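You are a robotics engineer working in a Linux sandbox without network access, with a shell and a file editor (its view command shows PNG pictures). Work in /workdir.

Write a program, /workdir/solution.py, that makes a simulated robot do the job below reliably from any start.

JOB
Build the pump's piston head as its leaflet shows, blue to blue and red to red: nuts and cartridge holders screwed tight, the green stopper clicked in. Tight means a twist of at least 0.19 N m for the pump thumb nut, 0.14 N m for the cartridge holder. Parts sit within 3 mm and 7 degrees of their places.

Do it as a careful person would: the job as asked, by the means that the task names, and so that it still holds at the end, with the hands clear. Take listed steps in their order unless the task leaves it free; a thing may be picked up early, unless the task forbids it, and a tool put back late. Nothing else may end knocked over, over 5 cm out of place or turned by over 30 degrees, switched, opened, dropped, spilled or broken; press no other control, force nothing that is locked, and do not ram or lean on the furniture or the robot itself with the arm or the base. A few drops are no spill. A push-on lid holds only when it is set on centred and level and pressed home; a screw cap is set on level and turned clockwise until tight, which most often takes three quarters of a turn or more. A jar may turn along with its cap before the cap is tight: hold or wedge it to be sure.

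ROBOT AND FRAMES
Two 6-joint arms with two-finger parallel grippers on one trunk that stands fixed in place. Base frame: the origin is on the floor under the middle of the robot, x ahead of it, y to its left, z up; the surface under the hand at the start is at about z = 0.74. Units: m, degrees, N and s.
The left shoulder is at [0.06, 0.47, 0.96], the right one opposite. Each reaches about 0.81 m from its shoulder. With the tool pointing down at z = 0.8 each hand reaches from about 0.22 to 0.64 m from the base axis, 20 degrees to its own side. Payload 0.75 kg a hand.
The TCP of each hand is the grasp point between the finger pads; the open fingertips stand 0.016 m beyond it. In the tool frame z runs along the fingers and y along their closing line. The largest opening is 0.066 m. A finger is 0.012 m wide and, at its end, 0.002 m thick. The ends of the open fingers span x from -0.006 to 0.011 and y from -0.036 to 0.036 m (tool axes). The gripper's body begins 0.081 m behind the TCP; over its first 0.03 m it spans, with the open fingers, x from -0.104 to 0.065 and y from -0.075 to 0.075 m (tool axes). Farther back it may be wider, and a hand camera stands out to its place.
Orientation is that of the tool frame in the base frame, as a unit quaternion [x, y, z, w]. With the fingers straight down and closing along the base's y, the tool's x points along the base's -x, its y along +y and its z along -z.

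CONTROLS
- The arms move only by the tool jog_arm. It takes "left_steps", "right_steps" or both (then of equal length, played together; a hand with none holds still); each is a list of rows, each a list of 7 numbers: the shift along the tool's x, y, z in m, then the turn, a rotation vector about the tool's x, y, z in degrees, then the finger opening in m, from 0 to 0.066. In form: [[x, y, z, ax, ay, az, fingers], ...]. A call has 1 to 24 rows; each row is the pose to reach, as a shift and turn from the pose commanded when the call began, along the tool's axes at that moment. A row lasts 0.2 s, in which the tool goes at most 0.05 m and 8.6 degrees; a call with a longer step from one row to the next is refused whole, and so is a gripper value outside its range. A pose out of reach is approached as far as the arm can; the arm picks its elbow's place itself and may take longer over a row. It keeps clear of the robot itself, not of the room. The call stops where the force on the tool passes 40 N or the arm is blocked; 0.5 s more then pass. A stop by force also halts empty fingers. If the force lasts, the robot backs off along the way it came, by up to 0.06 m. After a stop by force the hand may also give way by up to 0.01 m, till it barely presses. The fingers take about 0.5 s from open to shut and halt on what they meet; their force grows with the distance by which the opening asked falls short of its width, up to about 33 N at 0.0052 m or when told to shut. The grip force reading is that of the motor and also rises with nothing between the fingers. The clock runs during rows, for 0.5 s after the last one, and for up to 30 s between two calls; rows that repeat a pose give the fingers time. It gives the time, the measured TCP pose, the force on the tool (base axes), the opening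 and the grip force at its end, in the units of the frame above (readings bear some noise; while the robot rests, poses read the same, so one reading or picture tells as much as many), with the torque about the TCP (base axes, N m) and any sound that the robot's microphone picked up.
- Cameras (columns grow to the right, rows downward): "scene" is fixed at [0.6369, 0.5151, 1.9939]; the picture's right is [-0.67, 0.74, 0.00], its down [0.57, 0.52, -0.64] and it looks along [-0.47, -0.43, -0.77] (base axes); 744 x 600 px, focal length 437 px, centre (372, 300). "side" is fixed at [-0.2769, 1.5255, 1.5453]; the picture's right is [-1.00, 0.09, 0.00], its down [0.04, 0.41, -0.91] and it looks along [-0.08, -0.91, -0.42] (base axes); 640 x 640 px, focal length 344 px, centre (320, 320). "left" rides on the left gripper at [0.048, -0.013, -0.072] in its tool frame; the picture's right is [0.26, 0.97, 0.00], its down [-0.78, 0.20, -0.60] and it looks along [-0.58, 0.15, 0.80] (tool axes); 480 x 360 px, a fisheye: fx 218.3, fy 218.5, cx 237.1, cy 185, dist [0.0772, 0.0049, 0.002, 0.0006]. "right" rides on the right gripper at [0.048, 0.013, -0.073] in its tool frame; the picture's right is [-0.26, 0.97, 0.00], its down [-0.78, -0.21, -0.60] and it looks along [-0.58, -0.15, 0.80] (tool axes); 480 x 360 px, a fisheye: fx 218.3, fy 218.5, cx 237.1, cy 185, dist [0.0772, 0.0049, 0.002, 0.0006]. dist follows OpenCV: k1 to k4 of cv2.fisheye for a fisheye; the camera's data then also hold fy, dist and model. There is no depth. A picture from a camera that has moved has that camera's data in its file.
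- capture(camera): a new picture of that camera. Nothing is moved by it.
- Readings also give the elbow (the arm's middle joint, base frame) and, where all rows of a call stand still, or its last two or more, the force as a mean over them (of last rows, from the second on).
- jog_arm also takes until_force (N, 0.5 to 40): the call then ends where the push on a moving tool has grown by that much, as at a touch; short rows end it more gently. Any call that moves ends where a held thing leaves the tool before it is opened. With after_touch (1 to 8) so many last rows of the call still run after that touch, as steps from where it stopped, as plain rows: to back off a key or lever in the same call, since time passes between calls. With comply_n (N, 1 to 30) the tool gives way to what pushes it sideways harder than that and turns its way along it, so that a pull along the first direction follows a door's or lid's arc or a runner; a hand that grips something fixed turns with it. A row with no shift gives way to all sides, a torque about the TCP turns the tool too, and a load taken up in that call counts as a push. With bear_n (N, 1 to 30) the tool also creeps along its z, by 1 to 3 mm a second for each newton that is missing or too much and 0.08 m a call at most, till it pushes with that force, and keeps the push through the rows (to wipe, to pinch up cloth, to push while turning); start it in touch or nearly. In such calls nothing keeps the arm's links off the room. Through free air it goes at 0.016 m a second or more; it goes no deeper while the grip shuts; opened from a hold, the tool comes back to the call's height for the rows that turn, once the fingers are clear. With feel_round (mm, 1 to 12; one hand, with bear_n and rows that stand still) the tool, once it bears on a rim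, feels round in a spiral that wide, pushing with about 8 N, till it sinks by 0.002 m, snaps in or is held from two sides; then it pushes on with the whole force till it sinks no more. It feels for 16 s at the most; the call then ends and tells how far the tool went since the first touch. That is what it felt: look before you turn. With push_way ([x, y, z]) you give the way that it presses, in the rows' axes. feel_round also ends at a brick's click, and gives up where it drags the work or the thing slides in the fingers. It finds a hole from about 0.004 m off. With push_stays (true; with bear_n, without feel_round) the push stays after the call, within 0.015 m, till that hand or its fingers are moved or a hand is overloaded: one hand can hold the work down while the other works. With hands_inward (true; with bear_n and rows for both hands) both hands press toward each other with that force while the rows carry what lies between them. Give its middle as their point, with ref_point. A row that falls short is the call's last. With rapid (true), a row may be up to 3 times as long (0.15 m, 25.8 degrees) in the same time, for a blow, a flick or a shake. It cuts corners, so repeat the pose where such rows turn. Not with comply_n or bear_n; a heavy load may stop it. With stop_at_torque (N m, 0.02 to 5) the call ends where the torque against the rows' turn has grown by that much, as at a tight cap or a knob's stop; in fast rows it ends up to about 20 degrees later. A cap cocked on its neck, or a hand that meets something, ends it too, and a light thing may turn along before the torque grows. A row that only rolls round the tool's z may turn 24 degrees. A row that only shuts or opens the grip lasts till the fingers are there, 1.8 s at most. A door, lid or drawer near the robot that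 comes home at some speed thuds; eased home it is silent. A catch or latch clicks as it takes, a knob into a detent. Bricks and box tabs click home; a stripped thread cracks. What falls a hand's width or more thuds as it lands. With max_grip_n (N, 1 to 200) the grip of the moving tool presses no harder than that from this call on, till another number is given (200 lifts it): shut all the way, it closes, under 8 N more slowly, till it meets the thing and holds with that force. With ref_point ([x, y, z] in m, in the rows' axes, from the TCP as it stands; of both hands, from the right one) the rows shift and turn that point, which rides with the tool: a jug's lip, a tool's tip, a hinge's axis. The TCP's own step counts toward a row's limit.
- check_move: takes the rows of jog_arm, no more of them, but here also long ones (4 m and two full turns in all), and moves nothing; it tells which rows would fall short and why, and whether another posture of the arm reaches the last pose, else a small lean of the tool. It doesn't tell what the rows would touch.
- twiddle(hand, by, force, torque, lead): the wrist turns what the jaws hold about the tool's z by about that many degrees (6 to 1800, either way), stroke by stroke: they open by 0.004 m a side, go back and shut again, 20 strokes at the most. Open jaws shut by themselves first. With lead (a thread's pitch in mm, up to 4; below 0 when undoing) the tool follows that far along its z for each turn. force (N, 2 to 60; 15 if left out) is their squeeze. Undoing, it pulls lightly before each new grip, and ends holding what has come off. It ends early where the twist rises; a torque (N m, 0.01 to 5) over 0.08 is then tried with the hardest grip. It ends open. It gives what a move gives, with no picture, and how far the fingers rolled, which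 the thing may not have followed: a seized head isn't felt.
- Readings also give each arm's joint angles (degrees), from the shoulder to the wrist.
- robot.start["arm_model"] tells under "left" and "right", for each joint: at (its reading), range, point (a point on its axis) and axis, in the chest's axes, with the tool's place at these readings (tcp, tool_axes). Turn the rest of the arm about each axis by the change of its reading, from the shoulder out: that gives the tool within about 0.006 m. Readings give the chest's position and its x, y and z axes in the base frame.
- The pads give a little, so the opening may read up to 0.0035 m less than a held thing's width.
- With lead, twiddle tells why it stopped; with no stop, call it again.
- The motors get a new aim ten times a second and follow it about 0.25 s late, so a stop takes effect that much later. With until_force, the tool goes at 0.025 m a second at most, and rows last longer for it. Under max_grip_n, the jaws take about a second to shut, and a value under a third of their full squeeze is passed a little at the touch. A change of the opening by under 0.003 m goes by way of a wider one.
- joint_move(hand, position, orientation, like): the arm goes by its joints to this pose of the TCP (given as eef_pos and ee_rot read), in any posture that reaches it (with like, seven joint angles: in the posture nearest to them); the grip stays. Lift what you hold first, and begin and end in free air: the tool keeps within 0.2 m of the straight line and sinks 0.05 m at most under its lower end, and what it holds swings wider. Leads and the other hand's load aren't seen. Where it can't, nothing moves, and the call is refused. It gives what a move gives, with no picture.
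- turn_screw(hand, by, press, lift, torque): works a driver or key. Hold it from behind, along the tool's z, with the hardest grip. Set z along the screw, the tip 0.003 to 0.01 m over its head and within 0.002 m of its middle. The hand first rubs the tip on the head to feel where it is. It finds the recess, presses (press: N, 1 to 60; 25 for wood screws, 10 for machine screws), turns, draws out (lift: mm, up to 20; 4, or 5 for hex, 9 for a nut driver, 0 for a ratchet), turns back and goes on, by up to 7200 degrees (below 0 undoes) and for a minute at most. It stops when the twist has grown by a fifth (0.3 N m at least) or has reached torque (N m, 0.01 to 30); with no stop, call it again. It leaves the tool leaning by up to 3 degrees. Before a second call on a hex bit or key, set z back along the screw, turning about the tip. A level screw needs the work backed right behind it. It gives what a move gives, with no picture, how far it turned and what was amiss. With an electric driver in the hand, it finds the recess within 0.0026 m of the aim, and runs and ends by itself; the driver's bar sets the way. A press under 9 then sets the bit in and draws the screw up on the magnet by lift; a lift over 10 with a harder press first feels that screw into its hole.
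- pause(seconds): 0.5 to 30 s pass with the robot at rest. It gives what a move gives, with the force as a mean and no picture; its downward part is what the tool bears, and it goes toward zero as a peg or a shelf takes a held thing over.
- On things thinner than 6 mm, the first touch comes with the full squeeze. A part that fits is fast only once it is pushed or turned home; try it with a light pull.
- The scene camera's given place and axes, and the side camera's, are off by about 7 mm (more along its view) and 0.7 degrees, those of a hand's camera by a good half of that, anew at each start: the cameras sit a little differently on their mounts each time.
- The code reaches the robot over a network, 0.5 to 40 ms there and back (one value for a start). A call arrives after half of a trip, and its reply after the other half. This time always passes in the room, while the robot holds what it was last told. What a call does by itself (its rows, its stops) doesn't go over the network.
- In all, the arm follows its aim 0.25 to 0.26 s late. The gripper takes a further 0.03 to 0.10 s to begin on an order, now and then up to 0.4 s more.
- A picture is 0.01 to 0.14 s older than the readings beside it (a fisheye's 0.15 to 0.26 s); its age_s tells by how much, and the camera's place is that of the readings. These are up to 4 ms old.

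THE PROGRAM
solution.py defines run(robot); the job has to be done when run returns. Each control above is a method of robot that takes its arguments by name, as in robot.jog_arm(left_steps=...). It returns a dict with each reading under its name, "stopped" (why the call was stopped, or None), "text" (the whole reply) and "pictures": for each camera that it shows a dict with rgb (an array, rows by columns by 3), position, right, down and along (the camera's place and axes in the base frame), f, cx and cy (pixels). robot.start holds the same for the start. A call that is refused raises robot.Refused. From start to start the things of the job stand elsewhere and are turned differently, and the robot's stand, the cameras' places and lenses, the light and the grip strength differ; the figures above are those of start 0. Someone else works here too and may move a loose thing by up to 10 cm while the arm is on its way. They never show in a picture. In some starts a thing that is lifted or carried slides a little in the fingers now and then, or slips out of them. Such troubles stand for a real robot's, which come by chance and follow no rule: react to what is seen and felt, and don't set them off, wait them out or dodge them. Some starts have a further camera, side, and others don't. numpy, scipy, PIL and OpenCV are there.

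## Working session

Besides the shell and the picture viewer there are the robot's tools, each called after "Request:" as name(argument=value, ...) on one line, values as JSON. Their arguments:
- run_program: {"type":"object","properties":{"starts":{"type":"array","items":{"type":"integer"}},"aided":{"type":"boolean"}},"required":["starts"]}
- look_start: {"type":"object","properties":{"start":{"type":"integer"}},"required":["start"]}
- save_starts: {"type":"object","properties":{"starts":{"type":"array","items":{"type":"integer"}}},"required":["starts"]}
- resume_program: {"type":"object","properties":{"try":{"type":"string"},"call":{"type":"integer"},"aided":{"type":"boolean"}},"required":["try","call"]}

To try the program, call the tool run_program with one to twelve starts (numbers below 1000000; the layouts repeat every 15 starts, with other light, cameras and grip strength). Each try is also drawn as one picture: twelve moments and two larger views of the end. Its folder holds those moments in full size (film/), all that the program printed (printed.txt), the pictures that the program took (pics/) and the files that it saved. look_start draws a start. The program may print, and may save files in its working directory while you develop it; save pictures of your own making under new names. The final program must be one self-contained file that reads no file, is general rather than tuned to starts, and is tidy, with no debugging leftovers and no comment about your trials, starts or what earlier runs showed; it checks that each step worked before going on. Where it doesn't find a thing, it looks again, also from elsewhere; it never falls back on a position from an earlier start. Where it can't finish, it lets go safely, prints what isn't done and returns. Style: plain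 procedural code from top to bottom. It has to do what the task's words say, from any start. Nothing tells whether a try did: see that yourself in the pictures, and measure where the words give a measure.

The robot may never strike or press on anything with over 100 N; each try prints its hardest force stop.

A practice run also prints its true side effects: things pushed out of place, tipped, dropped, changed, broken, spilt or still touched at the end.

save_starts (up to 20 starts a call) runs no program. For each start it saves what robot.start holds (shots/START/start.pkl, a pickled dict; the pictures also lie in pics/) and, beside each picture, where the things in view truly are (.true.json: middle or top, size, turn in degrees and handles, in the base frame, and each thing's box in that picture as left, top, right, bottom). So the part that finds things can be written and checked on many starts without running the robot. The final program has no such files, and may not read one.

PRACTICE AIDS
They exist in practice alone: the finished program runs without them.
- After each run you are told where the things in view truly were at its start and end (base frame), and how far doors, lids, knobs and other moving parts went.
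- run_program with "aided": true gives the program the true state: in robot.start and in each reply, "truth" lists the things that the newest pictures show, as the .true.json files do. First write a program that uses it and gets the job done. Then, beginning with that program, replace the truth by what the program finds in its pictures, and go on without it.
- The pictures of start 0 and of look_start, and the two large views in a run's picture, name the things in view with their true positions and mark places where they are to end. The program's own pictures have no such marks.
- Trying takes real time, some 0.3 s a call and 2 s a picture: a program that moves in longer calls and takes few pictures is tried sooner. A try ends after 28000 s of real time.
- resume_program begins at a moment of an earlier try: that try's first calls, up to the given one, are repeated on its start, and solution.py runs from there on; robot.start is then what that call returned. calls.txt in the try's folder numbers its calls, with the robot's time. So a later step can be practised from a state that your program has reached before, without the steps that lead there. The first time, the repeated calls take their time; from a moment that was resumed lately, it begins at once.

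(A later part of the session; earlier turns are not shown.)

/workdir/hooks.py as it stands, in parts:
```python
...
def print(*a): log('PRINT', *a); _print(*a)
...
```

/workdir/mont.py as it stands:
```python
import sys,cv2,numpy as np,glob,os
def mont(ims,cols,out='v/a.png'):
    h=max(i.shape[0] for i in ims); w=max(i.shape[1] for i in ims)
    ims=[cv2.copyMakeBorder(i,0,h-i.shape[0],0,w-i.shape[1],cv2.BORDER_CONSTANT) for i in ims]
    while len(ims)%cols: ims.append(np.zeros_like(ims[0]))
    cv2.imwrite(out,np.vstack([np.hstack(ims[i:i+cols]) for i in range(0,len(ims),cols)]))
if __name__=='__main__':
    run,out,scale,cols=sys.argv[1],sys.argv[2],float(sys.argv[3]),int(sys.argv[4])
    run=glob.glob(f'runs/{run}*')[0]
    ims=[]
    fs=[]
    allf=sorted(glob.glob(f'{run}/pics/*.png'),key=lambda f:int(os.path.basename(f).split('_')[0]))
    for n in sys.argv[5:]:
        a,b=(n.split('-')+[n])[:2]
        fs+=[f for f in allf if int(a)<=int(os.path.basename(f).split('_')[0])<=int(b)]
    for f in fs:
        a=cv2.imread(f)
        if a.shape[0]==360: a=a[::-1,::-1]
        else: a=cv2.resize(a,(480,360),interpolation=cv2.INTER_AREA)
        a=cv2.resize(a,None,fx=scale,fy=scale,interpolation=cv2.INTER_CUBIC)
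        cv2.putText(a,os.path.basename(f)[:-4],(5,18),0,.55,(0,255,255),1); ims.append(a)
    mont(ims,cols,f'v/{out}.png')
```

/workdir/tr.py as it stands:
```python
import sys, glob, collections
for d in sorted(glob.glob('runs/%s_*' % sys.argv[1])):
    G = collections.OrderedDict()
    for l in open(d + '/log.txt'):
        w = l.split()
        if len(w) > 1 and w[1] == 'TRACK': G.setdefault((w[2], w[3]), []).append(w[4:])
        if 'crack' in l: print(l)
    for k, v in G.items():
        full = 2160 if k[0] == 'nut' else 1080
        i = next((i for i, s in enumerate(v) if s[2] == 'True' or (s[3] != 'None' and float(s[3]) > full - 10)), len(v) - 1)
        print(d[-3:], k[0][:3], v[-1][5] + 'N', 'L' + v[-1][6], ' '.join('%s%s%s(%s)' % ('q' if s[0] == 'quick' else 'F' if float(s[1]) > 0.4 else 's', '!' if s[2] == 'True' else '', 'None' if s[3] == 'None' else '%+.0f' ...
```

Request:
run_program(starts=[196,203,204,205,206,207,208,209,210,212], aided=true)

```text
start 196: the program ran to its end; ended at 1296 s after 638 calls; force stops 0; side effects: none; picture: runs/040_start196/film.png
truly, at the start (base frame, m): pump piston middle [0.44, 0.3, 0.78], turned -90.0 degrees; guide bush middle [0.358, 0.211, 0.752], turned -160.0 degrees; wash seal middle [0.487, 0.312, 0.75], turned 11.0 degrees; piston seal middle [0.359, 0.139, 0.75], turned 139.0 degrees; pump piston middle [0.44, 0.25, 0.78], turned -90.0 degrees; guide bush middle [0.59, -0.086, 0.752], turned -100.0 degrees; wash seal middle [0.478, 0.199, 0.75], turned 52.0 degrees; piston seal middle [0.368, 0.081, 0.75], turned 46.0 degrees; wash housing middle [0.552, 0.261, 0.761], turned 81.0 degrees; pump head middle [0.54, -0.225, 0.767], turned -90.0 degrees; inlet check cartridge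 middle [0.462, -0.141, 0.762], turned 63.0 degrees; outlet check cartridge middle [0.322, 0.054, 0.762], turned 21.0 degrees; pump thumb nut middle [0.559, 0.149, 0.754], turned 70.0 degrees; cartridge holder middle [0.273, -0.117, 0.759], turned -117.0 degrees; pump thumb nut middle [0.281, 0.141, 0.748], turned -137.0 degrees; cartridge holder middle [0.406, -0.237, 0.765], turned -13.0 degrees
truly, at the end (base frame, m): pump piston middle [0.506, -0.025, 0.808], turned -64.0 degrees; guide bush middle [0.506, 0.025, 0.806], turned -148.0 degrees; pump piston middle [0.506, 0.025, 0.808], turned -113.0 degrees; wash housing middle [0.505, 0.001, 0.811], turned 90.0 degrees; pump head middle [0.506, 0.0, 0.847], turned -90.0 degrees; pump thumb nut middle [0.506, 0.063, 0.868], turned 16.0 degrees; cartridge holder middle [0.506, 0.025, 0.879], turned -73.0 degrees; pump thumb nut middle [0.505, -0.063, 0.868], turned -62.0 degrees; cartridge holder middle [0.506, -0.025, 0.879], turned 41.0 degrees; purge stopper middle [0.506, 0.0, 0.882], turned -34.0 degrees
The piston head is built.

start 203: the program ran to its end; ended at 1345 s after 661 calls; force stops 0; side effects: none; picture: runs/040_start203/film.png
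truly, at the start (base frame, m): pump piston middle [0.44, 0.3, 0.78], turned -90.0 degrees; guide bush middle [0.38, -0.032, 0.752], turned -140.0 degrees; wash seal middle [0.279, 0.075, 0.744], turned 157.0 degrees; piston seal middle [0.317, 0.035, 0.75], turned -170.0 degrees; pump piston middle [0.44, 0.25, 0.78], turned -90.0 degrees; guide bush middle [0.47, -0.132, 0.752], turned -113.0 degrees; wash seal middle [0.351, 0.389, 0.744], turned -62.0 degrees; piston seal middle [0.596, 0.089, 0.75], turned 19.0 degrees; wash housing middle [0.551, 0.248, 0.761], turned -104.0 degrees; pump head middle [0.54, -0.225, 0.767], turned -90.0 degrees; inlet check cartridge middle [0.47, -0.264, 0.762], turned 96.0 degrees; outlet check cartridge middle [0.491, -0.297, 0.762], turned -70.0 degrees; pump thumb nut middle [0.327, -0.081, 0.754], turned 1.0 degrees; cartridge holder middle [0.415, -0.108, 0.765], turned -52.0 degrees; pump thumb nut middle [0.318, -0.262, 0.754], turned 140.0 degrees; cartridge holder middle [0.28, -0.166, 0.759], turned -157.0 degrees
truly, at the end (base frame, m): pump piston middle [0.506, -0.024, 0.808], turned -168.0 degrees; guide bush middle [0.506, 0.026, 0.806], turned -173.0 degrees; wash seal middle [0.507, -0.024, 0.816], turned -67.0 degrees; piston seal middle [0.506, 0.025, 0.83], turned 124.0 degrees; pump piston middle [0.506, 0.025, 0.808], turned 169.0 degrees; guide bush middle [0.506, -0.024, 0.806], turned -35.0 degrees; wash seal middle [0.506, 0.025, 0.816], turned 157.0 degrees; piston seal middle [0.507, -0.024, 0.83], turned 23.0 degrees; wash housing middle [0.506, 0.001, 0.811], turned -90.0 degrees; pump head middle [0.506, 0.001, 0.847], turned -90.0 degrees; inlet check cartridge middle [0.506, 0.026,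 0.866], turned 163.0 degrees; outlet check cartridge middle [0.506, -0.024, 0.866], turned -64.0 degrees; pump thumb nut middle [0.506, 0.064, 0.868], turned -32.0 degrees; cartridge holder middle [0.506, 0.026, 0.879], turned -52.0 degrees; pump thumb nut middle [0.506, -0.062, 0.868], turned 141.0 degrees; cartridge holder middle [0.506, -0.024, 0.879], turned 138.0 degrees
Looking again, as the guide bush is not where it was expected.
The piston head is built.

start 204: the program ran to its end; ended at 1449 s after 751 calls; force stops 0; side effects: none; picture: runs/040_start204/film.png
truly, at the start (base frame, m): pump piston middle [0.44, 0.25, 0.78], turned -90.0 degrees; guide bush middle [0.324, -0.042, 0.752], turned -18.0 degrees; wash seal middle [0.505, 0.221, 0.75], turned 79.0 degrees; piston seal middle [0.349, 0.164, 0.75], turned 83.0 degrees; pump piston middle [0.44, 0.2, 0.78], turned -90.0 degrees; guide bush middle [0.418, -0.171, 0.752], turned 93.0 degrees; wash seal middle [0.31, 0.275, 0.75], turned 117.0 degrees; piston seal middle [0.425, -0.027, 0.75], turned 105.0 degrees; wash housing middle [0.521, 0.101, 0.761], turned -1.0 degrees; pump head middle [0.54, -0.275, 0.767], turned -90.0 degrees; inlet check cartridge middle [0.264, -0.103, 0.756], turned -6.0 degrees; outlet check cartridge middle [0.463, -0.17, 0.762], turned -179.0 degrees; pump thumb nut middle [0.327, -0.257, 0.754], turned -18.0 degrees; cartridge holder middle [0.376, -0.094, 0.765], turned -73.0 degrees; pump thumb nut middle [0.375, -0.372, 0.754], turned 165.0 degrees; cartridge holder middle [0.404, -0.215, 0.765], turned -70.0 degrees
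truly, at the end (base frame, m): wash housing middle [0.505, -0.05, 0.811], turned -90.0 degrees; pump head middle [0.506, -0.049, 0.847], turned -90.0 degrees; outlet check cartridge middle [0.506, -0.074, 0.866], turned -144.0 degrees; pump thumb nut middle [0.506, 0.013, 0.868], turned 51.0 degrees; cartridge holder middle [0.506, -0.024, 0.879], turned -63.0 degrees; pump thumb nut middle [0.505, -0.113, 0.868], turned 102.0 degrees; cartridge holder middle [0.506, -0.074, 0.879], turned -45.0 degrees; purge stopper middle [0.506, -0.049, 0.882], turned 168.0 degrees
Looking again, as a move was stopped in row 3 (left hand): the held thing left the tool; the commanded pose is now the measured one.
Looking again, as a move was stopped in row 3 (right hand): the held thing left the tool; the commanded pose is now the measured one.
Looking again, as the thumb nut is not where it was expected.
The piston head is built.

start 205: the program ran to its end; ended at 1496 s after 659 calls; force stops 0; side effects: none; picture: runs/040_start205/film.png
truly, at the start (base frame, m): pump piston middle [0.49, 0.3, 0.78], turned -90.0 degrees; guide bush middle [0.365, -0.001, 0.752], turned -118.0 degrees; wash seal middle [0.397, 0.249, 0.75], turned 85.0 degrees; piston seal middle [0.633, 0.397, 0.744], turned 40.0 degrees; pump piston middle [0.49, 0.25, 0.78], turned -90.0 degrees; guide bush middle [0.313, -0.174, 0.746], turned 135.0 degrees; wash seal middle [0.52, 0.176, 0.75], turned 77.0 degrees; piston seal middle [0.412, 0.385, 0.744], turned 109.0 degrees; wash housing middle [0.59, 0.225, 0.761], turned -90.0 degrees; pump head middle [0.59, -0.225, 0.767], turned -90.0 degrees; inlet check cartridge middle [0.358, -0.242, 0.762], turned -29.0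 degrees; outlet check cartridge middle [0.717, -0.262, 0.756], turned 17.0 degrees; pump thumb nut middle [0.408, 0.199, 0.754], turned 10.0 degrees; cartridge holder middle [0.382, -0.111, 0.765], turned -70.0 degrees; pump thumb nut middle [0.365, 0.297, 0.754], turned -81.0 degrees; cartridge holder middle [0.464, -0.269, 0.765], turned 135.0 degrees
truly, at the end (base frame, m): pump piston middle [0.557, -0.025, 0.808], turned 174.0 degrees; guide bush middle [0.557, 0.025, 0.806], turned -68.0 degrees; wash seal middle [0.557, -0.025, 0.816], turned -175.0 degrees; piston seal middle [0.557, 0.025, 0.83], turned 90.0 degrees; pump piston middle [0.557, 0.025, 0.808], turned -147.0 degrees; wash seal middle [0.557, 0.025, 0.816], turned 44.0 degrees; piston seal middle [0.557, -0.025, 0.83], turned -163.0 degrees; wash housing middle [0.557, 0.0, 0.811], turned -90.0 degrees; pump head middle [0.557, 0.0, 0.847], turned -90.0 degrees; outlet check cartridge middle [0.557, -0.025, 0.866], turned 48.0 degrees; pump thumb nut middle [0.557, 0.063, 0.868], turned -75.0 degrees; cartridge holder middle [0.557, 0.025, 0.879], turned -65.0 degrees; pump thumb nut middle [0.557, -0.063, 0.868], turned -43.0 degrees; cartridge holder middle [0.557, -0.025, 0.879], turned 80.0 degrees; purge stopper middle [0.557, 0.0, 0.882], turned 70.0 degrees
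The piston head is built.

start 206: the program ran to its end; ended at 1345 s after 732 calls; force stops 0; side effects: none; picture: runs/040_start206/film.png
truly, at the start (base frame, m): pump piston middle [0.44, 0.4, 0.78], turned -90.0 degrees; guide bush middle [0.338, 0.084, 0.752], turned -89.0 degrees; wash seal middle [0.404, 0.292, 0.75], turned -79.0 degrees; piston seal middle [0.276, 0.227, 0.744], turned -8.0 degrees; pump piston middle [0.44, 0.35, 0.78], turned -90.0 degrees; guide bush middle [0.383, 0.429, 0.752], turned -151.0 degrees; wash seal middle [0.353, 0.522, 0.744], turned 174.0 degrees; piston seal middle [0.413, 0.206, 0.75], turned -95.0 degrees; wash housing middle [0.54, 0.325, 0.761], turned -90.0 degrees; pump head middle [0.578, -0.114, 0.767], turned 94.0 degrees; inlet check cartridge middle [0.348, -0.033, 0.762], turned -169.0 degrees; outlet check cartridge middle [0.342, -0.115, 0.762], turned 81.0 degrees; pump thumb nut middle [0.395, -0.213, 0.754], turned -85.0 degrees; cartridge holder middle [0.511, -0.121, 0.765], turned 36.0 degrees; pump thumb nut middle [0.322, 0.175, 0.754], turned -1.0 degrees; cartridge holder middle [0.269, 0.137, 0.759], turned 68.0 degrees
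truly, at the end (base frame, m): pump piston middle [0.504, 0.075, 0.808], turned -131.0 degrees; guide bush middle [0.505, 0.125, 0.806], turned -94.0 degrees; wash seal middle [0.504, 0.125, 0.816], turned -117.0 degrees; piston seal middle [0.504, 0.075, 0.83], turned 109.0 degrees; pump piston middle [0.505, 0.125, 0.808], turned -151.0 degrees; guide bush middle [0.504, 0.075, 0.806], turned -119.0 degrees; wash seal middle [0.504, 0.075, 0.816], turned -164.0 degrees; piston seal middle [0.504, 0.125, 0.83], turned -94.0 degrees; wash housing middle [0.504, 0.101, 0.811], turned -91.0 degrees; pump head middle [0.504, 0.1, 0.847], turned -91.0 degrees; inlet check cartridge middle [0.505, 0.125, 0.866], turned -154.0 degrees; outlet check cartridge middle [0.504, 0.076, 0.866], turned 78.0 degrees; pump thumb nut middle [0.503, 0.037, 0.868], turned 146.0 degrees; cartridge holder middle [0.504, 0.075, 0.879], turned 106.0 degrees; pump thumb nut middle [0.505, 0.163, 0.868], turned -49.0 degrees; cartridge holder middle [0.505, 0.125, 0.879], turned 83.0 degrees
Looking again, as the thumb nut is not where it was expected.
The piston head is built.

start 207: the program ran to its end; ended at 1479 s after 734 calls; force stops 0; side effects: none; picture: runs/040_start207/film.png
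truly, at the start (base frame, m): pump piston middle [0.44, 0.3, 0.78], turned -90.0 degrees; guide bush middle [0.267, 0.168, 0.746], turned 165.0 degrees; wash seal middle [0.596, 0.155, 0.75], turned -65.0 degrees; piston seal middle [0.428, 0.125, 0.75], turned 179.0 degrees; pump piston middle [0.44, 0.25, 0.78], turned -90.0 degrees; guide bush middle [0.261, 0.283, 0.746], turned -21.0 degrees; wash seal middle [0.263, 0.04, 0.744], turned -81.0 degrees; piston seal middle [0.314, 0.232, 0.75], turned 75.0 degrees; wash housing middle [0.524, 0.194, 0.761], turned 75.0 degrees; pump head middle [0.54, -0.225, 0.767], turned -90.0 degrees; inlet check cartridge middle [0.271, -0.148, 0.756], turned 174.0 degrees; outlet check cartridge middle [0.47, -0.288, 0.762], turned 138.0 degrees; pump thumb nut middle [0.317, -0.011, 0.754], turned 123.0 degrees; cartridge holder middle [0.335, -0.11, 0.765], turned 2.0 degrees; pump thumb nut middle [0.329, 0.173, 0.754], turned -98.0 degrees; cartridge holder middle [0.359, -0.327, 0.765], turned -99.0 degrees
truly, at the end (base frame, m): wash housing middle [0.505, 0.0, 0.811], turned 90.0 degrees; pump head middle [0.506, 0.0, 0.847], turned -90.0 degrees; outlet check cartridge middle [0.506, -0.024, 0.866], turned -168.0 degrees; pump thumb nut middle [0.506, 0.063, 0.868], turned 55.0 degrees; cartridge holder middle [0.506, 0.025, 0.879], turned 17.0 degrees; pump thumb nut middle [0.506, -0.063, 0.868], turned -179.0 degrees; cartridge holder middle [0.506, -0.025, 0.879], turned -19.0 degrees; purge stopper middle [0.506, 0.0, 0.882], turned -26.0 degrees
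Looking again, as a move was stopped in row 3 (left hand): the held thing left the tool; the commanded pose is now the measured one.
Looking again, as the wash seal is not where it was expected.
The piston head is built.

start 208: the program ran to its end; ended at 1138 s after 810 calls; force stops 0; side effects: none; picture: runs/040_start208/film.png
truly, at the start (base frame, m): pump piston middle [0.49, 0.25, 0.78], turned -90.0 degrees; guide bush middle [0.387, 0.021, 0.752], turned -151.0 degrees; wash seal middle [0.375, 0.252, 0.75], turned 36.0 degrees; piston seal middle [0.563, 0.282, 0.75], turned -62.0 degrees; pump piston middle [0.49, 0.2, 0.78], turned -90.0 degrees; guide bush middle [0.449, 0.104, 0.752], turned -59.0 degrees; wash seal middle [0.521, 0.359, 0.744], turned -104.0 degrees; piston seal middle [0.361, 0.1, 0.75], turned 71.0 degrees; wash housing middle [0.59, 0.175, 0.761], turned -90.0 degrees; pump head middle [0.59, -0.275, 0.767], turned -90.0 degrees; inlet check cartridge middle [0.418, -0.285, 0.762], turned 104.0 degrees; outlet check cartridge middle [0.43, -0.325, 0.762], turned 106.0 degrees; pump thumb nut middle [0.325, -0.194, 0.748], turned 4.0 degrees; cartridge holder middle [0.378, -0.308, 0.765], turned -76.0 degrees; pump thumb nut middle [0.647, -0.201, 0.754], turned 179.0 degrees; cartridge holder middle [0.37, -0.242, 0.765], turned -114.0 degrees
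truly, at the end (base frame, m): pump piston middle [0.555, -0.075, 0.808], turned 173.0 degrees; piston seal middle [0.571, -0.087, 0.83], turned -10.0 degrees; pump piston middle [0.555, -0.025, 0.808], turned -158.0 degrees; piston seal middle [0.555, -0.025, 0.83], turned 93.0 degrees; wash housing middle [0.555, -0.05, 0.811], turned 90.0 degrees; pump head middle [0.59, -0.275, 0.767], turned -90.0 degrees; inlet check cartridge middle [0.418, -0.285, 0.762], turned 104.0 degrees; outlet check cartridge middle [0.43, -0.325, 0.762], turned 106.0 degrees; pump thumb nut middle [0.325, -0.194, 0.748], turned 4.0 degrees; cartridge holder middle [0.378, -0.308, 0.765], turned -76.0 degrees; pump thumb nut middle [0.647, -0.201, 0.754], turned 179.0 degrees; cartridge holder middle [0.37, -0.242, 0.765], turned -114.0 degrees; purge stopper middle [0.399, -0.032, 0.776], turned 105.0 degrees
Looking again, as the piston seal is not on its guide.
Looking again, as no loose piston seal is to be seen.
Looking again, as no loose piston seal is to be seen.
Looking again, as no loose piston seal is to be seen.
Looking again, as no loose piston seal is to be seen.
Looking again, as no loose piston seal is to be seen.
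Looking again, as no loose piston seal is to be seen.
Gave up, as no loose piston seal is to be seen. Not done: piston seal, pump head, thumb nut, thumb nut, inlet cartridge, outlet cartridge, cartridge holder, cartridge holder, stopper.

start 209: the program ran to its end; ended at 1443 s after 686 calls; force stops 0; side effects: none; picture: runs/040_start209/film.png
truly, at the start (base frame, m): pump piston middle [0.49, 0.35, 0.78], turned -90.0 degrees; guide bush middle [0.412, 0.447, 0.746], turned 44.0 degrees; wash seal middle [0.442, 0.275, 0.75], turned 141.0 degrees; piston seal middle [0.454, 0.047, 0.75], turned -119.0 degrees; pump piston middle [0.49, 0.3, 0.78], turned -90.0 degrees; guide bush middle [0.362, 0.223, 0.752], turned -153.0 degrees; wash seal middle [0.642, 0.237, 0.75], turned -172.0 degrees; piston seal middle [0.466, -0.07, 0.75], turned 2.0 degrees; wash housing middle [0.59, 0.275, 0.761], turned -90.0 degrees; pump head middle [0.58, -0.146, 0.767], turned 52.0 degrees; inlet check cartridge middle [0.388, -0.091, 0.762], turned 176.0 degrees; outlet check cartridge middle [0.606, -0.282, 0.762], turned -72.0 degrees; pump thumb nut middle [0.401, 0.178, 0.754], turned -173.0 degrees; cartridge holder middle [0.441, -0.262, 0.765], turned 147.0 degrees; pump thumb nut middle [0.333, -0.028, 0.75], turned -120.0 degrees; cartridge holder middle [0.33, -0.08, 0.759], turned 50.0 degrees
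truly, at the end (base frame, m): pump piston middle [0.556, 0.025, 0.808], turned -164.0 degrees; guide bush middle [0.556, 0.075, 0.806], turned -98.0 degrees; pump piston middle [0.556, 0.075, 0.808], turned -101.0 degrees; wash housing middle [0.555, 0.05, 0.811], turned -90.0 degrees; pump head middle [0.555, 0.051, 0.847], turned -90.0 degrees; pump thumb nut middle [0.555, 0.113, 0.868], turned 127.0 degrees; cartridge holder middle [0.555, 0.026, 0.879], turned 73.0 degrees; pump thumb nut middle [0.556, -0.013, 0.868], turned -73.0 degrees; cartridge holder middle [0.555, 0.076, 0.879], turned 56.0 degrees; purge stopper middle [0.555, 0.051, 0.882], turned 73.0 degrees
The piston head is built.

start 210: the program ran to its end; ended at 1332 s after 653 calls; force stops 0; side effects: none; picture: runs/040_start210/film.png
truly, at the start (base frame, m): pump piston middle [0.44, 0.3, 0.78], turned -90.0 degrees; guide bush middle [0.261, 0.045, 0.746], turned -16.0 degrees; wash seal middle [0.455, 0.216, 0.75], turned 18.0 degrees; piston seal middle [0.394, 0.378, 0.744], turned -123.0 degrees; pump piston middle [0.44, 0.25, 0.78], turned -90.0 degrees; guide bush middle [0.265, -0.129, 0.746], turned -71.0 degrees; wash seal middle [0.488, 0.273, 0.75], turned -80.0 degrees; piston seal middle [0.311, 0.186, 0.75], turned 64.0 degrees; wash housing middle [0.54, 0.225, 0.761], turned -90.0 degrees; pump head middle [0.54, -0.225, 0.767], turned -90.0 degrees; inlet check cartridge middle [0.342, -0.278, 0.762], turned -88.0 degrees; outlet check cartridge middle [0.335, -0.313, 0.762], turned 106.0 degrees; pump thumb nut middle [0.398, 0.227, 0.754], turned -95.0 degrees; cartridge holder middle [0.41, -0.06, 0.765], turned 156.0 degrees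; pump thumb nut middle [0.405, -0.296, 0.754], turned 26.0 degrees; cartridge holder middle [0.325, -0.232, 0.765], turned -51.0 degrees
truly, at the end (base frame, m): wash housing middle [0.505, 0.0, 0.811], turned -90.0 degrees; pump head middle [0.506, 0.0, 0.847], turned -90.0 degrees; outlet check cartridge middle [0.505, -0.025, 0.866], turned 45.0 degrees; pump thumb nut middle [0.506, 0.063, 0.868], turned -173.0 degrees; cartridge holder middle [0.506, 0.025, 0.879], turned 170.0 degrees; pump thumb nut middle [0.505, -0.063, 0.868], turned 45.0 degrees; cartridge holder middle [0.506, -0.025, 0.879], turned -106.0 degrees; purge stopper middle [0.506, 0.0, 0.882], turned 34.0 degrees
Looking again, as the wash housing is not where it was expected.
The piston head is built.

start 212: the program ran to its end; ended at 1440 s after 698 calls; force stops 0; side effects: none; picture: runs/040_start212/film.png
truly, at the start (base frame, m): pump piston middle [0.49, 0.4, 0.78], turned -90.0 degrees; guide bush middle [0.401, 0.378, 0.752], turned 53.0 degrees; wash seal middle [0.331, 0.289, 0.744], turned 12.0 degrees; piston seal middle [0.308, 0.008, 0.744], turned 41.0 degrees; pump piston middle [0.49, 0.35, 0.78], turned -90.0 degrees; guide bush middle [0.313, 0.24, 0.746], turned -9.0 degrees; wash seal middle [0.639, 0.346, 0.75], turned -137.0 degrees; piston seal middle [0.313, 0.364, 0.744], turned 170.0 degrees; wash housing middle [0.577, 0.336, 0.761], turned 89.0 degrees; pump head middle [0.582, -0.172, 0.767], turned -137.0 degrees; inlet check cartridge middle [0.499, -0.298, 0.756], turned -47.0 degrees; outlet check cartridge middle [0.474, -0.226, 0.762], turned -146.0 degrees; pump thumb nut middle [0.403, 0.314, 0.754], turned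 125.0 degrees; cartridge holder middle [0.409, -0.124, 0.765], turned -15.0 degrees; pump thumb nut middle [0.36, -0.008, 0.754], turned 169.0 degrees; cartridge holder middle [0.416, 0.054, 0.765], turned 149.0 degrees
truly, at the end (base frame, m): pump piston middle [0.555, 0.073, 0.808], turned -93.0 degrees; guide bush middle [0.556, 0.123, 0.806], turned 41.0 degrees; pump piston middle [0.556, 0.123, 0.808], turned -151.0 degrees; guide bush middle [0.555, 0.073, 0.806], turned -81.0 degrees; wash seal middle [0.556, 0.123, 0.816], turned 138.0 degrees; piston seal middle [0.555, 0.074, 0.83], turned -103.0 degrees; wash housing middle [0.555, 0.098, 0.811], turned 89.0 degrees; pump head middle [0.556, 0.098, 0.847], turned -91.0 degrees; pump thumb nut middle [0.556, 0.161, 0.868], turned 65.0 degrees; cartridge holder middle [0.555, 0.073, 0.879], turned -20.0 degrees; pump thumb nut middle [0.554, 0.035, 0.868], turned 144.0 degrees; cartridge holder middle [0.556, 0.123, 0.879], turned 163.0 degrees; purge stopper middle [0.556, 0.098, 0.882], turned 123.0 degrees
The piston head is built.
```

```bash
cd /workdir; python3 tr.py 040 | sed 's/([0-9]*)//g'; grep -c "RESTATE refused" runs/040_*/log.txt | tr '\n' ' '
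```

```text
196 nut 32N L30 q!+40 F+45 F+47 F+52 F+53 F+53 F+54
196 nut 33N L25 q!+47 F+48 F+49 F+51 F+52 F+54 F+55
196 hol 30N L35 q!-2 F+0 F+0 F+0 F+0 F+0 F+0
196 hol 30N L35 q!+0 F+0 F+0 F+0 F+0 F+0 F+0
203 nut 30N L25 q+19 q!+39 F+51 F+52 F+53 F+53 F+54 F+55
203 nut 30N L25 q!+36 F+49 F+50 F+51 F+51 F+52 F+53
203 hol 30N L45 q!+11 F+15 F+15 F+15 F+15 F+15 F+15
203 hol 30N L35 q!-1 F+0 F+0 F+0 F+0 F+0 F+0
204 nut 27N L35 q!+34 F+47 F+49 F+50 F+50 F+51 F+52
204 nut 30N L0 q!+45 F+48 F+50 F+52 F+58 F+67 F+68
204 hol 28N L45 q!+8 F+14 F+14 F+14 F+14 F+14 F+14
204 hol 27N L25 q!+0 F+0 F+0 F+0 F+0 F+0 F+0
205 nut 26N L40 q!+30 F+38 F+39 F+40 F+40 F+41 F+41
205 nut 25N L45 q+4 q!+38 F+63 F+65 F+65 F+66 F+67 F+67
205 hol 25N L50 q!+14 F+14 F+14 F+14 F+14 F+14 F+14
205 hol 25N L40 q+0 q!-1 F+0 F+0 F+0 F+0 F+0 F+0
206 nut 33N L0 q!+19 F+27 F+44 F+45 F+46 F+47 F+47
206 nut 32N L35 q!+27 F+51 F+52 F+53 F+53 F+54 F+55
206 hol 29N L0 q!-15 F+0 F+0 F+0 F+0 F+0 F+0
206 hol 30N L30 q!+0 F+0 F+0 F+0 F+0 F+0 F+0
207 nut 19N L30 q+25 q!+48 F+58 F+59 F+60 F+60 F+61 F+62
207 nut 18N L30 q+7 q!+28 F+38 F+40 F+40 F+41 F+41 F+42
207 hol 19N L30 q-1 q!-1 F-1 F-1 F-1 F-1 F-1 F-1
207 hol 19N L35 q!+14 F+14 F+14 F+14 F+14 F+14 F+14
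209 nut 30N L25 q!+42 F+45 F+50 F+64 F+65 F+65 F+66
209 nut 30N L45 q+3 q!+28 F+44 F+46 F+48 F+49 F+51 F+51
209 hol 27N L40 q+5 q!+11 F+14 F+14 F+14 F+14 F+14 F+14
209 hol 27N L30 q-8 q!-4 F+2 F+2 F+2 F+2 F+2 F+2
210 nut 25N L25 q+2 q!+33 F+40 F+41 F+42 F+42 F+43 F+43
210 nut 23N L25 q!+24 F+28 F+29 F+29 F+32 F+33 F+34
210 hol 25N L45 q!-5 F+0 F+0 F+0 F+0 F+0 F+0
210 hol 26N L35 q!+2 F+2 F+2 F+2 F+2 F+2 F+2
212 nut 33N L25 q!+29 F+52 F+52 F+53 F+54 F+55 F+55
212 nut 30N L50 q+3 q!+38 F+57 F+58 F+58 F+59 F+60 F+61
212 hol 30N L30 q!-7 F+0 F+0 F+0 F+0 F+0 F+0
212 hol 30N L30 q!-11 F+0 F+0 F+0 F+0 F+0 F+0
runs/040_start196/log.txt:0 runs/040_start203/log.txt:0 runs/040_start204/log.txt:0 runs/040_start205/log.txt:0 runs/040_start206/log.txt:0 runs/040_start207/log.txt:0 runs/040_start208/log.txt:0 runs/040_start209/log.txt:0 runs/040_start210/log.txt:0 runs/040_start212/log.txt:0 
```

```bash
cd /workdir && n=$(grep -n "PRINT" runs/040_start208/log.txt | head -1 | cut -d: -f1); sed -n $((n-22)),$((n+4))p runs/040_start208/log.txt | cut -c1-230; grep -h "stroke slow" runs/040_start210/log.txt | sed -n 7,12p; grep -h "restate" runs/040_*/log.txt | python3 -c "
import sys,re,numpy as np
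A=np.array([np.array(re.search(r'\[(.*)\]',l).group(1).split(),float) for l in sys.stdin]); print(len(A), np.percentile(A,(0,1,50,99,100),axis=0).round(1))"
```

```text
 337.8 FIT piston seal -0.03
 337.8 TAKE piston seal left cost 5.99 direct True from [  7.65 331.86   0.12  -0.     0.  ] lean 45 cant 0 q [ -5.  52.  78. -54.  60. 118.] to [ -0. -25.]
 343.2    restate [-0.03  0.39 -0.01  0.23 -0.    0.09]
 347.4   see v37 cam 0.78/312 fits 0.76/0.76 0.75/0.75 moved [-0.08  1.04 -0.31 -0.07 -0.05  0.01]
 349.1    glide [ 1.5   1.77 -2.35  0.31 -0.21 -0.17] F [-9.5  0.7  4.6] w 33.5
 350.4    gripped 33 N [ 2.81  1.98 -0.15  0.31 -0.34 -0.08] F [-7.3  0.7  3.4] w 19.4
 356.2   hold v38 cam 0.86/426 fits 0.34/0.26 0.41/0.34 0.63/0.54 moved [-3.29  3.34  3.02 -1.26 18.79 -8.52] camjump [-0.05  0.01 -0.02] at [ -5.56 -22.52 118.24  18.25  -0.45]
 358.9   hold v39 cam 0.82/335 fits 0.62/0.50 0.64/0.53 0.64/0.50 moved [-0.26  0.1   0.05  0.   -0.07  0.06] camjump [0.11 0.38 0.05] at [ -2.51 -23.32 112.11  -0.04  -0.18]
 360.3    glide [-0.78  1.68 -3.11  0.38  0.26  0.17] F [-7.5  9.8  4.4] w 19.4
 360.3   hold v40 cam 0.82/376 fits 0.55/0.43 0.64/0.52 0.64/0.51 moved [-4.96  4.4  -0.05 -1.89  1.19 -2.34] camjump [-0.02  0.03 -0.92] at [ -5.8  -18.89  97.96   1.53   1.53]
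 361.4    press [ -5.29 -24.14  93.56   0.44   2.49] F [-3.1  4.5  7.5] w 19.2
 362.4    press [ -3.55 -25.38  91.57  -0.53   3.05] F [ 0.9 -2.4  3. ] w 18.9
 363.3    press [  0.72 -22.92  92.94  -1.97   3.37] F [ 0.3 -0.6  2. ] w 18.9
 364.3    press [  0.17 -24.44  91.75  -0.89   5.66] F [ 0.  -0.4  5.5] w 18.9
 365.2    press [ -0.01 -25.05  91.39  -0.01   7.44] F [-5.9  8.7  7.2] w 18.9
 366.2    press [ -0.02 -24.92  89.78   0.41   7.81] F [-6.2  8.9  8.2] w 17.9
 367.3    sink 8 [  1.31 -25.77  89.54  -0.01   8.1 ] F [-5.6  7.3  8.5] w 17.8
 368.3    press [ -0.08 -25.6   87.08   0.19   7.09] F [1.3 0.8 8. ] w 17.5
 369.4    sink 5 [  0.49 -26.09  86.81  -0.28   7.12] F [-1.1  0.7  4.5] w 17.5
 370.4    press [  0.38 -25.5   85.32   0.11   6.99] F [0.2 3.8 6.8] w 17.5
 370.4   WORKED piston seal calls 10 reached 10.68 of 11.00 q [-55.  60.  53.  73.  19. -66.]
 373.6   SEATED piston seal v41 cam 0.81/149 fits 0.30/0.18 0.33/0.23 0.33/0.26 0.39/0.30 0.41/0.23 [-0.08 -0.37  5.4  -6.57  2.79 39.71]
 373.6 PRINT Looking again, as the piston seal is not on its guide.
 423.0 DRIVE [0. 0. 0. 0. 0. 0.]
 423.0   GUIDE piston seal 6 0.29 0.20 [ -0.07 -24.41  93.34   0.36   0.45]
 423.0 STOCK missing ['piston seal'] pump head 0.73 [  35 -225    0   -1    0]; stopper 0.59 [-156   18    0    0    0]; inlet cartridge 0.58 [-137 -235    0    0    0]; outlet cartridge 0.65 [-125 -274    0    0    0]; thumb nut 
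 475.0 DRIVE [0. 0. 0. 0. 0. 0.]
 827.1    stroke slow False off [-0.28 -0.96 -0.24] z 0.6 turned 35 F [-10.6 -10.1   0.6] w 23.4
 833.7    stroke slow False off [-0.53 -0.77 -0.93] z 0.0 turned 35 F [-7.1 -9.7  0.9] w 23.4
 840.4    stroke slow False off [-0.31 -1.02  0.27] z 1.5 turned 35 F [-7.2 -6.7  0.2] w 23.4
 847.5    stroke slow False off [-0.28 -0.92 -0.25] z 0.7 turned 36 F [-8.8 -9.2  0.3] w 23.4
 854.2    stroke slow False off [-0.48 -0.98 -0.39] z 0.6 turned 36 F [-8.2 -9.6 -0.4] w 23.4
 860.9    stroke slow False off [-0.45 -1.03 -0.36] z 0.8 turned 36 F [-9.  -9.6 -0.1] w 23.7
271 [[-4.790e+01 -2.282e+02 -6.740e+01 -1.400e+00 -1.300e+00 -1.510e+01]
 [-4.400e+00 -1.896e+02 -5.960e+01 -5.000e-01 -4.000e-01 -1.490e+01]
 [ 0.000e+00  0.000e+00  1.000e-01  0.000e+00  0.000e+00  0.000e+00]
 [ 7.590e+01  1.177e+02  4.000e+00  5.000e-01  5.000e-01  1.490e+01]
 [ 9.770e+01  1.441e+02  4.650e+01  8.000e-01  7.000e-01  1.500e+01]]
```

```bash
cd /workdir && cat src/50_finding.py src/70_survey.py
```

```text
# ---------------------------------------------------------------- finding things

def find_tray(views):
    """The tray's pose, roughly, from where the views show green on the table; None if they show too little."""
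    pitch = 5 * MM
    places = plan_grid((0.1, -0.7), (0.95, 0.7), pitch)
    points = np.dstack([places, np.full(places.shape[:2], TRAY_FLOOR)])
    green, seen = 0, 0.5
    for view in views:
        pixels = project(view, points)
        colours, clear = sample(view.image, pixels), sample(view.clear, pixels)
        table = colours[(clear > 0.99) & (places[..., 0] > 0.28) & (np.abs(places[..., 1]) < 0.55)]
        r, g, b = np.moveaxis(colours / np.percentile(table, 80, axis=0), -1, 0)
        green, seen = green + clear * (((g > 1.14 * r) & (g > 0.97 * b)) - 0.3), seen + clear
    best, found = 0.15, None
    for yaw in np.arange(-30, 31) * DEG:
        local = plan_grid((-0.4, -0.4), (0.401, 0.401), pitch) @ rot_z(yaw)[:2, :2]
        inside = ((local > TRAY_LOW) & (local < TRAY_HIGH)).all(-1)
        score = cv2.filter2D(green / seen, -1, inside / inside.sum(), borderType=cv2.BORDER_CONSTANT)
        if score.max() > best:
            best, found = score.max(), pose(points.reshape(-1, 3)[score.argmax()], rot_z(yaw))
    return found


def find_leaflet(views):
    """Fits the leaflet, which leans back behind the tray."""
    views = nearest_views(views, carried(cell.tray.T, (0.18, 0, 0.05)), 8)
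    guesses = [cell.tray.T @ pose((0.16, y, -2 * MM), rot_y(28 * DEG)) for y in np.linspace(-0.2, 0.2, 9)]
    return max((fit_body(views, LEAFLET, guess, spread((20, 25, 1), (0.1, 1, 4)), [cell.drive], (24, 8, 3))
                for guess in guesses), key=lambda body: body.match)


def nearest_views(views, point, count=6):
    showing = [view for view in views if sample(view.clear, project(view, point)[None, None])[0, 0] > 0.99]
    return sorted(showing, key=lambda view: length(view.C[:3, 3] - point))[:count]


def coloured(view, colour):
    """1 where a view shows this colour, else 0."""
    (hue, saturation, value), (hues, saturations, values) = np.moveaxis(view.tint, -1, 0), colour
    return view.clear * (((hue - hues[0]) % 360 <= hues[1] - hues[0]) & (value >= values[0]) & (value < values[1])
                         & (saturation >= saturations[0]) & (saturation < saturations[1]))


def colour_share(views, points, colour, blockers=()):
    """The share of these points' images that have the colour; a half if none is in sight."""
    hits, seen = 0.05, 0.1
    for view in views:
        pixels = project(view, points)[None]
        free = ~hidden(view.C[:3, 3], points, blockers)
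        hits += sample(coloured(view, colour), pixels)[0] @ free
        seen += sample(view.clear, pixels)[0] @ free
    return hits / seen


def inner_points(kind):
    """Points inside a part, which show its colour from all sides."""
    return np.array([(0.6 * kind.radius * np.cos(a), 0.6 * max(kind.radius, kind.long / 2) * np.sin(a), z)
                     for a in np.arange(8) * np.pi / 4 for z in kind.face * np.array([0.8, 1])])


def likely_places(views, kind, places, lying):
    """A map of how much each place looks like this kind of part, and the part's likely heading there."""
    points = floor_points(places, kind.radius + stand_heights(places) if lying else kind.face)
    colour, dots, total = 0, 0, 1e-3
    for view in views:
        pixels, ray = project(view, points), view.C[:3, 3] - points
        weight = sample(view.clear, pixels) * (0.2 * ray[..., 2] / (ray ** 2).sum(-1)) ** 3
        colour, total = colour + weight * sample(coloured(view, kind.colour), pixels), total + weight
        dots = dots + weight * sample(view.dots, pixels)
    pitch = places[1, 0, 0] - places[0, 0, 0]
    half = np.array([kind.radius, (kind.height if lying else kind.long) / 2])
    size = (int(length(half) / pitch) + 7) * pitch
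    yaws = np.arange(0, 180, 5 if kind.long else 15 if lying else 180) * DEG
    scores = []
    for yaw in yaws:
        local = plan_grid((-size, -size), (size + pitch / 2, size + pitch / 2), pitch) @ rot_z(yaw)[:2, :2]
        beyond = (np.abs(local) - half).max(-1) if half[1] else length(local) - kind.radius
        face, around = beyond < -MM, (beyond > 3 * MM) & (beyond < 9 * MM)
        contrast = 1 - cv2.filter2D(colour / total, -1, around / around.sum())
        if len(kind.holes) and not lying:
            holes = sum(length(local - (0, y)) < 2.1 * MM for y in kind.holes)
            contrast = 0.3 * contrast + np.clip(
                3 * cv2.filter2D(dots / total, -1, holes / holes.sum() - 1.5 * face / face.sum()), 0, 0.7)
        scores.append(contrast * cv2.filter2D(colour / total, -1, face / face.sum()))
    return np.max(scores, 0), yaws[np.argmax(scores, 0)]


def resting_poses(kind, place, yaw, lying):
    """The ways in which a part may rest at a place, each with its spread."""
    level = pose(floor_points(place), cell.tray.T[:3, :3] @ rot_z(yaw))
    if lying:
        return [(level @ pose((rise + kind.radius) * UP, rot_x(side * np.pi / 2)) @ pose(-kind.height / 2 * UP),
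                 spread((5, 5, 1.5), (3, 3, 8))) for side in (-1, 1) for rise in {0, stand_heights(place)}]
    if kind.long:
        return [(level @ pose(axes=rot_z(turn)), spread((3, 3, 1), (0.7, 0.7, 3))) for turn in (0, np.pi)]
    poses = [(level, spread((2.5, 2.5, 0.3), 0.2))]
    beyond = np.r_[place - TRAY_HIGH, TRAY_LOW - place]
    if abs(beyond.max()) < kind.radius + 5 * MM and kind.height < 2 * kind.radius:
        outward = rot_z(beyond.argmax() * np.pi / 2)
        poses += [(level @ pose((kind.height / 2 + 3 * MM) * UP, outward @ rot_y(lean * DEG))
                   @ pose(-kind.height / 2 * UP), spread(2.5, 8)) for lean in (-12, 18, 38)]
    return poses


def fit_part(views, name, prior, covariance, blockers, reaches=(8, 3, 3)):
    """A part fitted to views. Its quality tells how well edges and colour agree with them."""
    kind = KINDS[name]
    part = fit_body(views, kind.shape, prior, covariance, blockers, reaches)
    part.name, part.kind, part.fitted = name, kind, False
    part.colouring = colour_share(views, carried(part.T, inner_points(kind)), kind.colour, blockers)
    part.quality = part.match * (0.6 + 0.4 * part.colouring)
    return part


def fit_seated(views, name, seat, highest, blockers):
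    """A part on its guide: straight, anywhere from its seat up to this height over it, or cocked at the entry."""
    kind = KINDS[name]
    doubt = spread((0.3, 0.3, 1.5), 0.4 if kind.long else 1)
    fits = [fit_part(views, name, shifted(seat, height * UP), doubt, blockers, (4, 3, 3))
            for height in np.arange(0, max(highest, 0) + 4 * MM, 3 * MM)]
    if not kind.long:
        entry = shifted(seat, kind.entry * UP)
        fits.append(fit_part(views, name, entry, spread(1.5, (8, 8, 1)), blockers, (16, 8, 3, 3)))
        fits[-1].quality -= 0.06
    return max(fits, key=lambda fit: fit.quality)


def dot_share(views, T):
    """How well the pump head's blue and red dots show where they would with the head at T."""
    return np.mean([colour_share(views, carried(T, np.array([(-18.5, y, 33.5)]) * MM), colour)
                    for y, colour in ((25, BLUE), (-25, RED))])


def detect(views, name, lying=False):
    """The places where the views may show a part of this kind that is not yet known, best first."""
    kind, pitch = KINDS[name], 2 * MM
    places = plan_grid((-0.26, -0.58), (0.3, 0.58), pitch)
    score, yaws = likely_places(views, kind, places, lying)
    known, stout = [cell.leaflet, cell.tray] + cell.parts, kind.radius > 9 * MM
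    middles = floor_points(places, (8 * MM if stout else 12 * MM) + lying * stand_heights(places))
    taken = gaps(np.dstack([middles, np.full(score.shape, stout * 5 * MM)]), known) < 0
    behind = within(cell.leaflet.T, floor_points(places))
    score[taken | ((behind[..., 0] > 0) & (np.abs(behind[..., 1]) < 0.21))] = 0
    candidates = [(place, 0, 0.6) for place in PISTON_STANDS if name == "piston" and not lying]
    while len(candidates) < 5 and score.max() > 0.12:
        best = np.unravel_index(score.argmax(), score.shape)
        candidates.append((places[best], yaws[best], score[best]))
        score[length(places - places[best]) < max(2 * kind.radius, lying * kind.height / 2)] = 0
    found = []
    for place, yaw, likeness in candidates:
        near = nearest_views(views, floor_points(place, kind.face))
        fits = [fit_part(near, name, *each, known) for each in resting_poses(kind, place, yaw, lying)]
        part = max(fits, key=lambda fit: fit.quality * (1.15 if tilt(fit.T) < DEG else 1)
                   + (dot_share(near, fit.T) if name == "pump head" else 0))
        part.score = part.match * np.sqrt(part.colouring * likeness)
        found.append(part)
    return sorted(found, key=lambda part: -part.score)


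def missing(name):
    """How many parts of this kind are not accounted for."""
    return len(KINDS[name].seats) - sum(part.name == name for part in cell.parts)


def take_stock(views):
    """Lists the loose parts that the views show: standing before lying ones, large and plain ones first."""
    cell.parts = [part for part in cell.parts if part.fitted]
    names = sorted(KINDS, key=lambda name: (not KINDS[name].long, KINDS[name].colour[1][0] == 0, -KINDS[name].height))
    pale_spots = SimpleNamespace(T=cell.tray.T, shape=PALE_SPOTS)
    for lying, name in itertools.product((False, True), names):
        kind = KINDS[name]
        if not missing(name) or (lying and kind.long):
            continue
        for part in detect(views, name, lying):
            others = cell.parts + [pale_spots] * (lying and kind.colour == STEEL)
            apart = gaps(np.r_[carried(part.T, kind.height / 2 * UP), 0], others) > 4 * MM
            if missing(name) and apart and part.score > (0.45 if kind.long else 0.33):
                cell.parts.append(part)

# ---------------------------------------------------------------- surveying

# The spots on its own side of the tray at which each hand looks.
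SPOTS = np.array([(-0.1, 0.2), (-0.1, 0.05), (-0.22, 0.05), (-0.22, 0.22), (-0.22, 0.38), (-0.08, 0.38),
                  (0.05, 0.38), (0.05, 0.22), (0.05, 0.06)])


def viewpoint(arm, spot, height):
    """A free tool pose, as steep as can be and at least this high over a spot, that points at it, or None."""
    for rise, lean in itertools.product((0, 0.03, 0.06), np.arange(-5, 61, 5) * DEG):
        axes = hand_axes(heading(spot - arm.shoulder), lean)
        T = pose(spot - axes[:, 2] * (height + rise) / np.cos(lean), axes)
        if (leeway(motor_angles(arm, T)) > 4 * DEG
                and gaps(placed_balls(T, hand_balls(WIDEST)), obstacles()).min() > 0.025):
            return T
    return None


def tour(spots, height):
    """Has each hand in turn look at the spots on its side. Gives the views."""
    views = []
    for arm in cell.arms.values():
        park(cell.arms[OTHER[arm.hand]])
        arm.asked = WIDEST
        for spot in floor_points(spots * (1, SIDE[arm.hand])):
            goal = viewpoint(arm, spot, height + 0.04 * (not arm.fixes))
            if goal is not None:
                travel(arm, goal)
                views.append(look(arm))
    return views


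def meet_tray():
    """Finds the cameras' mounts and, roughly, the tray. Until it is fitted, the leaflet counts as a wall behind it."""
    pictures = {hand: [cell.robot.start["pictures"][hand]] for hand in HANDS}
    views = [hand_view(arm, pictures[hand][0]) for hand, arm in cell.arms.items()]
    for x, y in ((0.36, 0.26), (0.42, 0.18), (0.32, 0.4)):
        for hand, arm in cell.arms.items():
            restate(arm, posture(arm, pose((x, y * SIDE[hand], 1.02), hand_axes(-15 * DEG * SIDE[hand], 0))))
            pictures[hand].append(cell.robot.capture(camera=hand)["pictures"][hand])
            fit_mount(arm, pictures[hand])
            views.append(hand_view(arm, pictures[hand][-1]))
        T = find_tray(views)
        if T is not None:
            cell.tray.T = cell.table.T = cell.drive.T = T
            cell.leaflet = SimpleNamespace(T=T @ pose((0.12, 0, 0), rot_y(28 * DEG)),
                                           shape=shape(filling=[(0, 20, -400, 400, 0, 300)]))
            return
    raise Trouble("the kit's tray is not to be seen")


def recentre(views):
    """Moves the tray, with all that was located on it, to where the readings of both arms put it on average."""
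    fixes = [(fix, chain(arm, fix.q)[0]) for arm in cell.arms.values() for fix in arm.fixes]
    if not all(arm.fixes for arm in cell.arms.values()):
        raise Trouble("a hand's camera can't make out the tray")
    read = np.array([T[:3, 3] for _, T in fixes]) * (1, 1, 0)
    seen = read + np.array([fix.error[:3] for fix, _ in fixes]) * (1, 1, 0)
    a, b = seen - seen.mean(0), read - read.mean(0)
    correction = pose(read.mean(0), rot_z(np.arctan2(np.cross(a, b)[:, 2].sum(), (a * b).sum()))) @ pose(-seen.mean(0))
    cell.tray.T = cell.table.T = cell.drive.T = correction @ cell.tray.T
    for fix, T in fixes:
        fix.error = step_between(T, correction @ moved(T, fix.error))
    for view in views:
        view.C = correction @ view.C
    for arm in cell.arms.values():
        weigh_fixes(arm)


def refit_drive(views):
    """The drive block stands loose on the tray. If it has slid, all that is fitted has gone with it."""
    seen = fit_body(nearest_views(views, cell.drive.T[:3, 3]), DRIVE, cell.drive.T,
                    spread((6, 6, 0.1), (0.05, 0.05, 4)), without(cell.parts, cell.drive), (24, 8, 3, 3))
    slide = seen.T @ inverse(cell.drive.T)
    if seen.match > 0.5 and length(step_between(cell.drive.T, seen.T) / np.repeat((1.5 * MM, DEG), 3)) > 1:
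        for part in cell.parts:
            if part.fitted:
                part.T = slide @ part.T


def survey(name=None, y=None):
    """Finds all loose parts, looking again from elsewhere while any is missing.

    The first survey also finds the leaflet. A later one gives the named part if that sits over its seat at y.
    """
    views, seated = [], None
    for shift, height in (((0, 0), 0.18), ((0.06, 0.08), 0.14)):
        views += tour(SPOTS + shift, height)
        if not name:
            recentre(views)
            leaflet = find_leaflet(views)
            if leaflet.match > 0.5:
                cell.leaflet = leaflet
        elif not seated:
            refit_drive(views)
            seat, kind = seat_pose(name, y), KINDS[name]
            highest = kind.entry if kind.long else kind.release + 6 * MM
            seen = fit_seated(nearest_views(views, seat[:3, 3]), name, seat, highest,
                              [cell.tray] + [part for part in cell.parts if part.fitted])
            if seen.match > 0.52 and seen.quality > 0.38:
                seated, seen.fitted = seen, True
                cell.parts.append(seated)
        take_stock(views)
        if not any(map(missing, KINDS)):
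            break
    return seated
```

```bash
cd /workdir && python3 sn.py 040_start208 3 1 c 37 38 39 40 41; cat sn.py; for f in runs/040_*/log.txt; do grep restate $f | tail -n +3; done | python3 -c "
import sys,re,numpy as np
A=np.array([np.array(re.search(r'\[(.*)\]',l).group(1).split(),float) for l in sys.stdin]); print(len(A), np.percentile(A,(0,1,50,99,100),axis=0).round(1))"
```

```text
import sys,glob,cv2,os
from mont import mont
run=glob.glob(f'runs/{sys.argv[1]}')[0]; cols=int(sys.argv[2]); sc=float(sys.argv[3]); crop=sys.argv[4]=='c'
fs=sorted(glob.glob(run+'/v*.jpg')); ims=[]
for n in sys.argv[5:]:
    if n[0].isdigit():
        a,b=(n.split('-')+[n])[:2]; sel=[f for f in fs if int(a)<=int(os.path.basename(f)[1:4])<=int(b)]
    else: sel=[f for f in fs if n in os.path.basename(f)]
    for f in sel:
        a=cv2.imread(f)
        if crop: a=a[220:660,240:720]
        a=cv2.resize(a,None,fx=sc,fy=sc,interpolation=cv2.INTER_AREA if sc<1 else cv2.INTER_CUBIC); cv2.putText(a,os.path.basename(f)[1:-4],(4,16),0,.5,(0,255,255),1); ims.append(a)
mont(ims,cols)
251 [[-3.  -2.  -2.7 -1.4 -0.5 -1.1]
 [-1.5 -1.1 -2.1 -0.4 -0.4 -0.8]
 [ 0.   0.   0.1  0.   0.   0. ]
 [ 0.9  1.2  2.9  0.6  0.5  0.4]
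 [ 2.7  1.8  4.6  0.8  0.6  0.5]]
```

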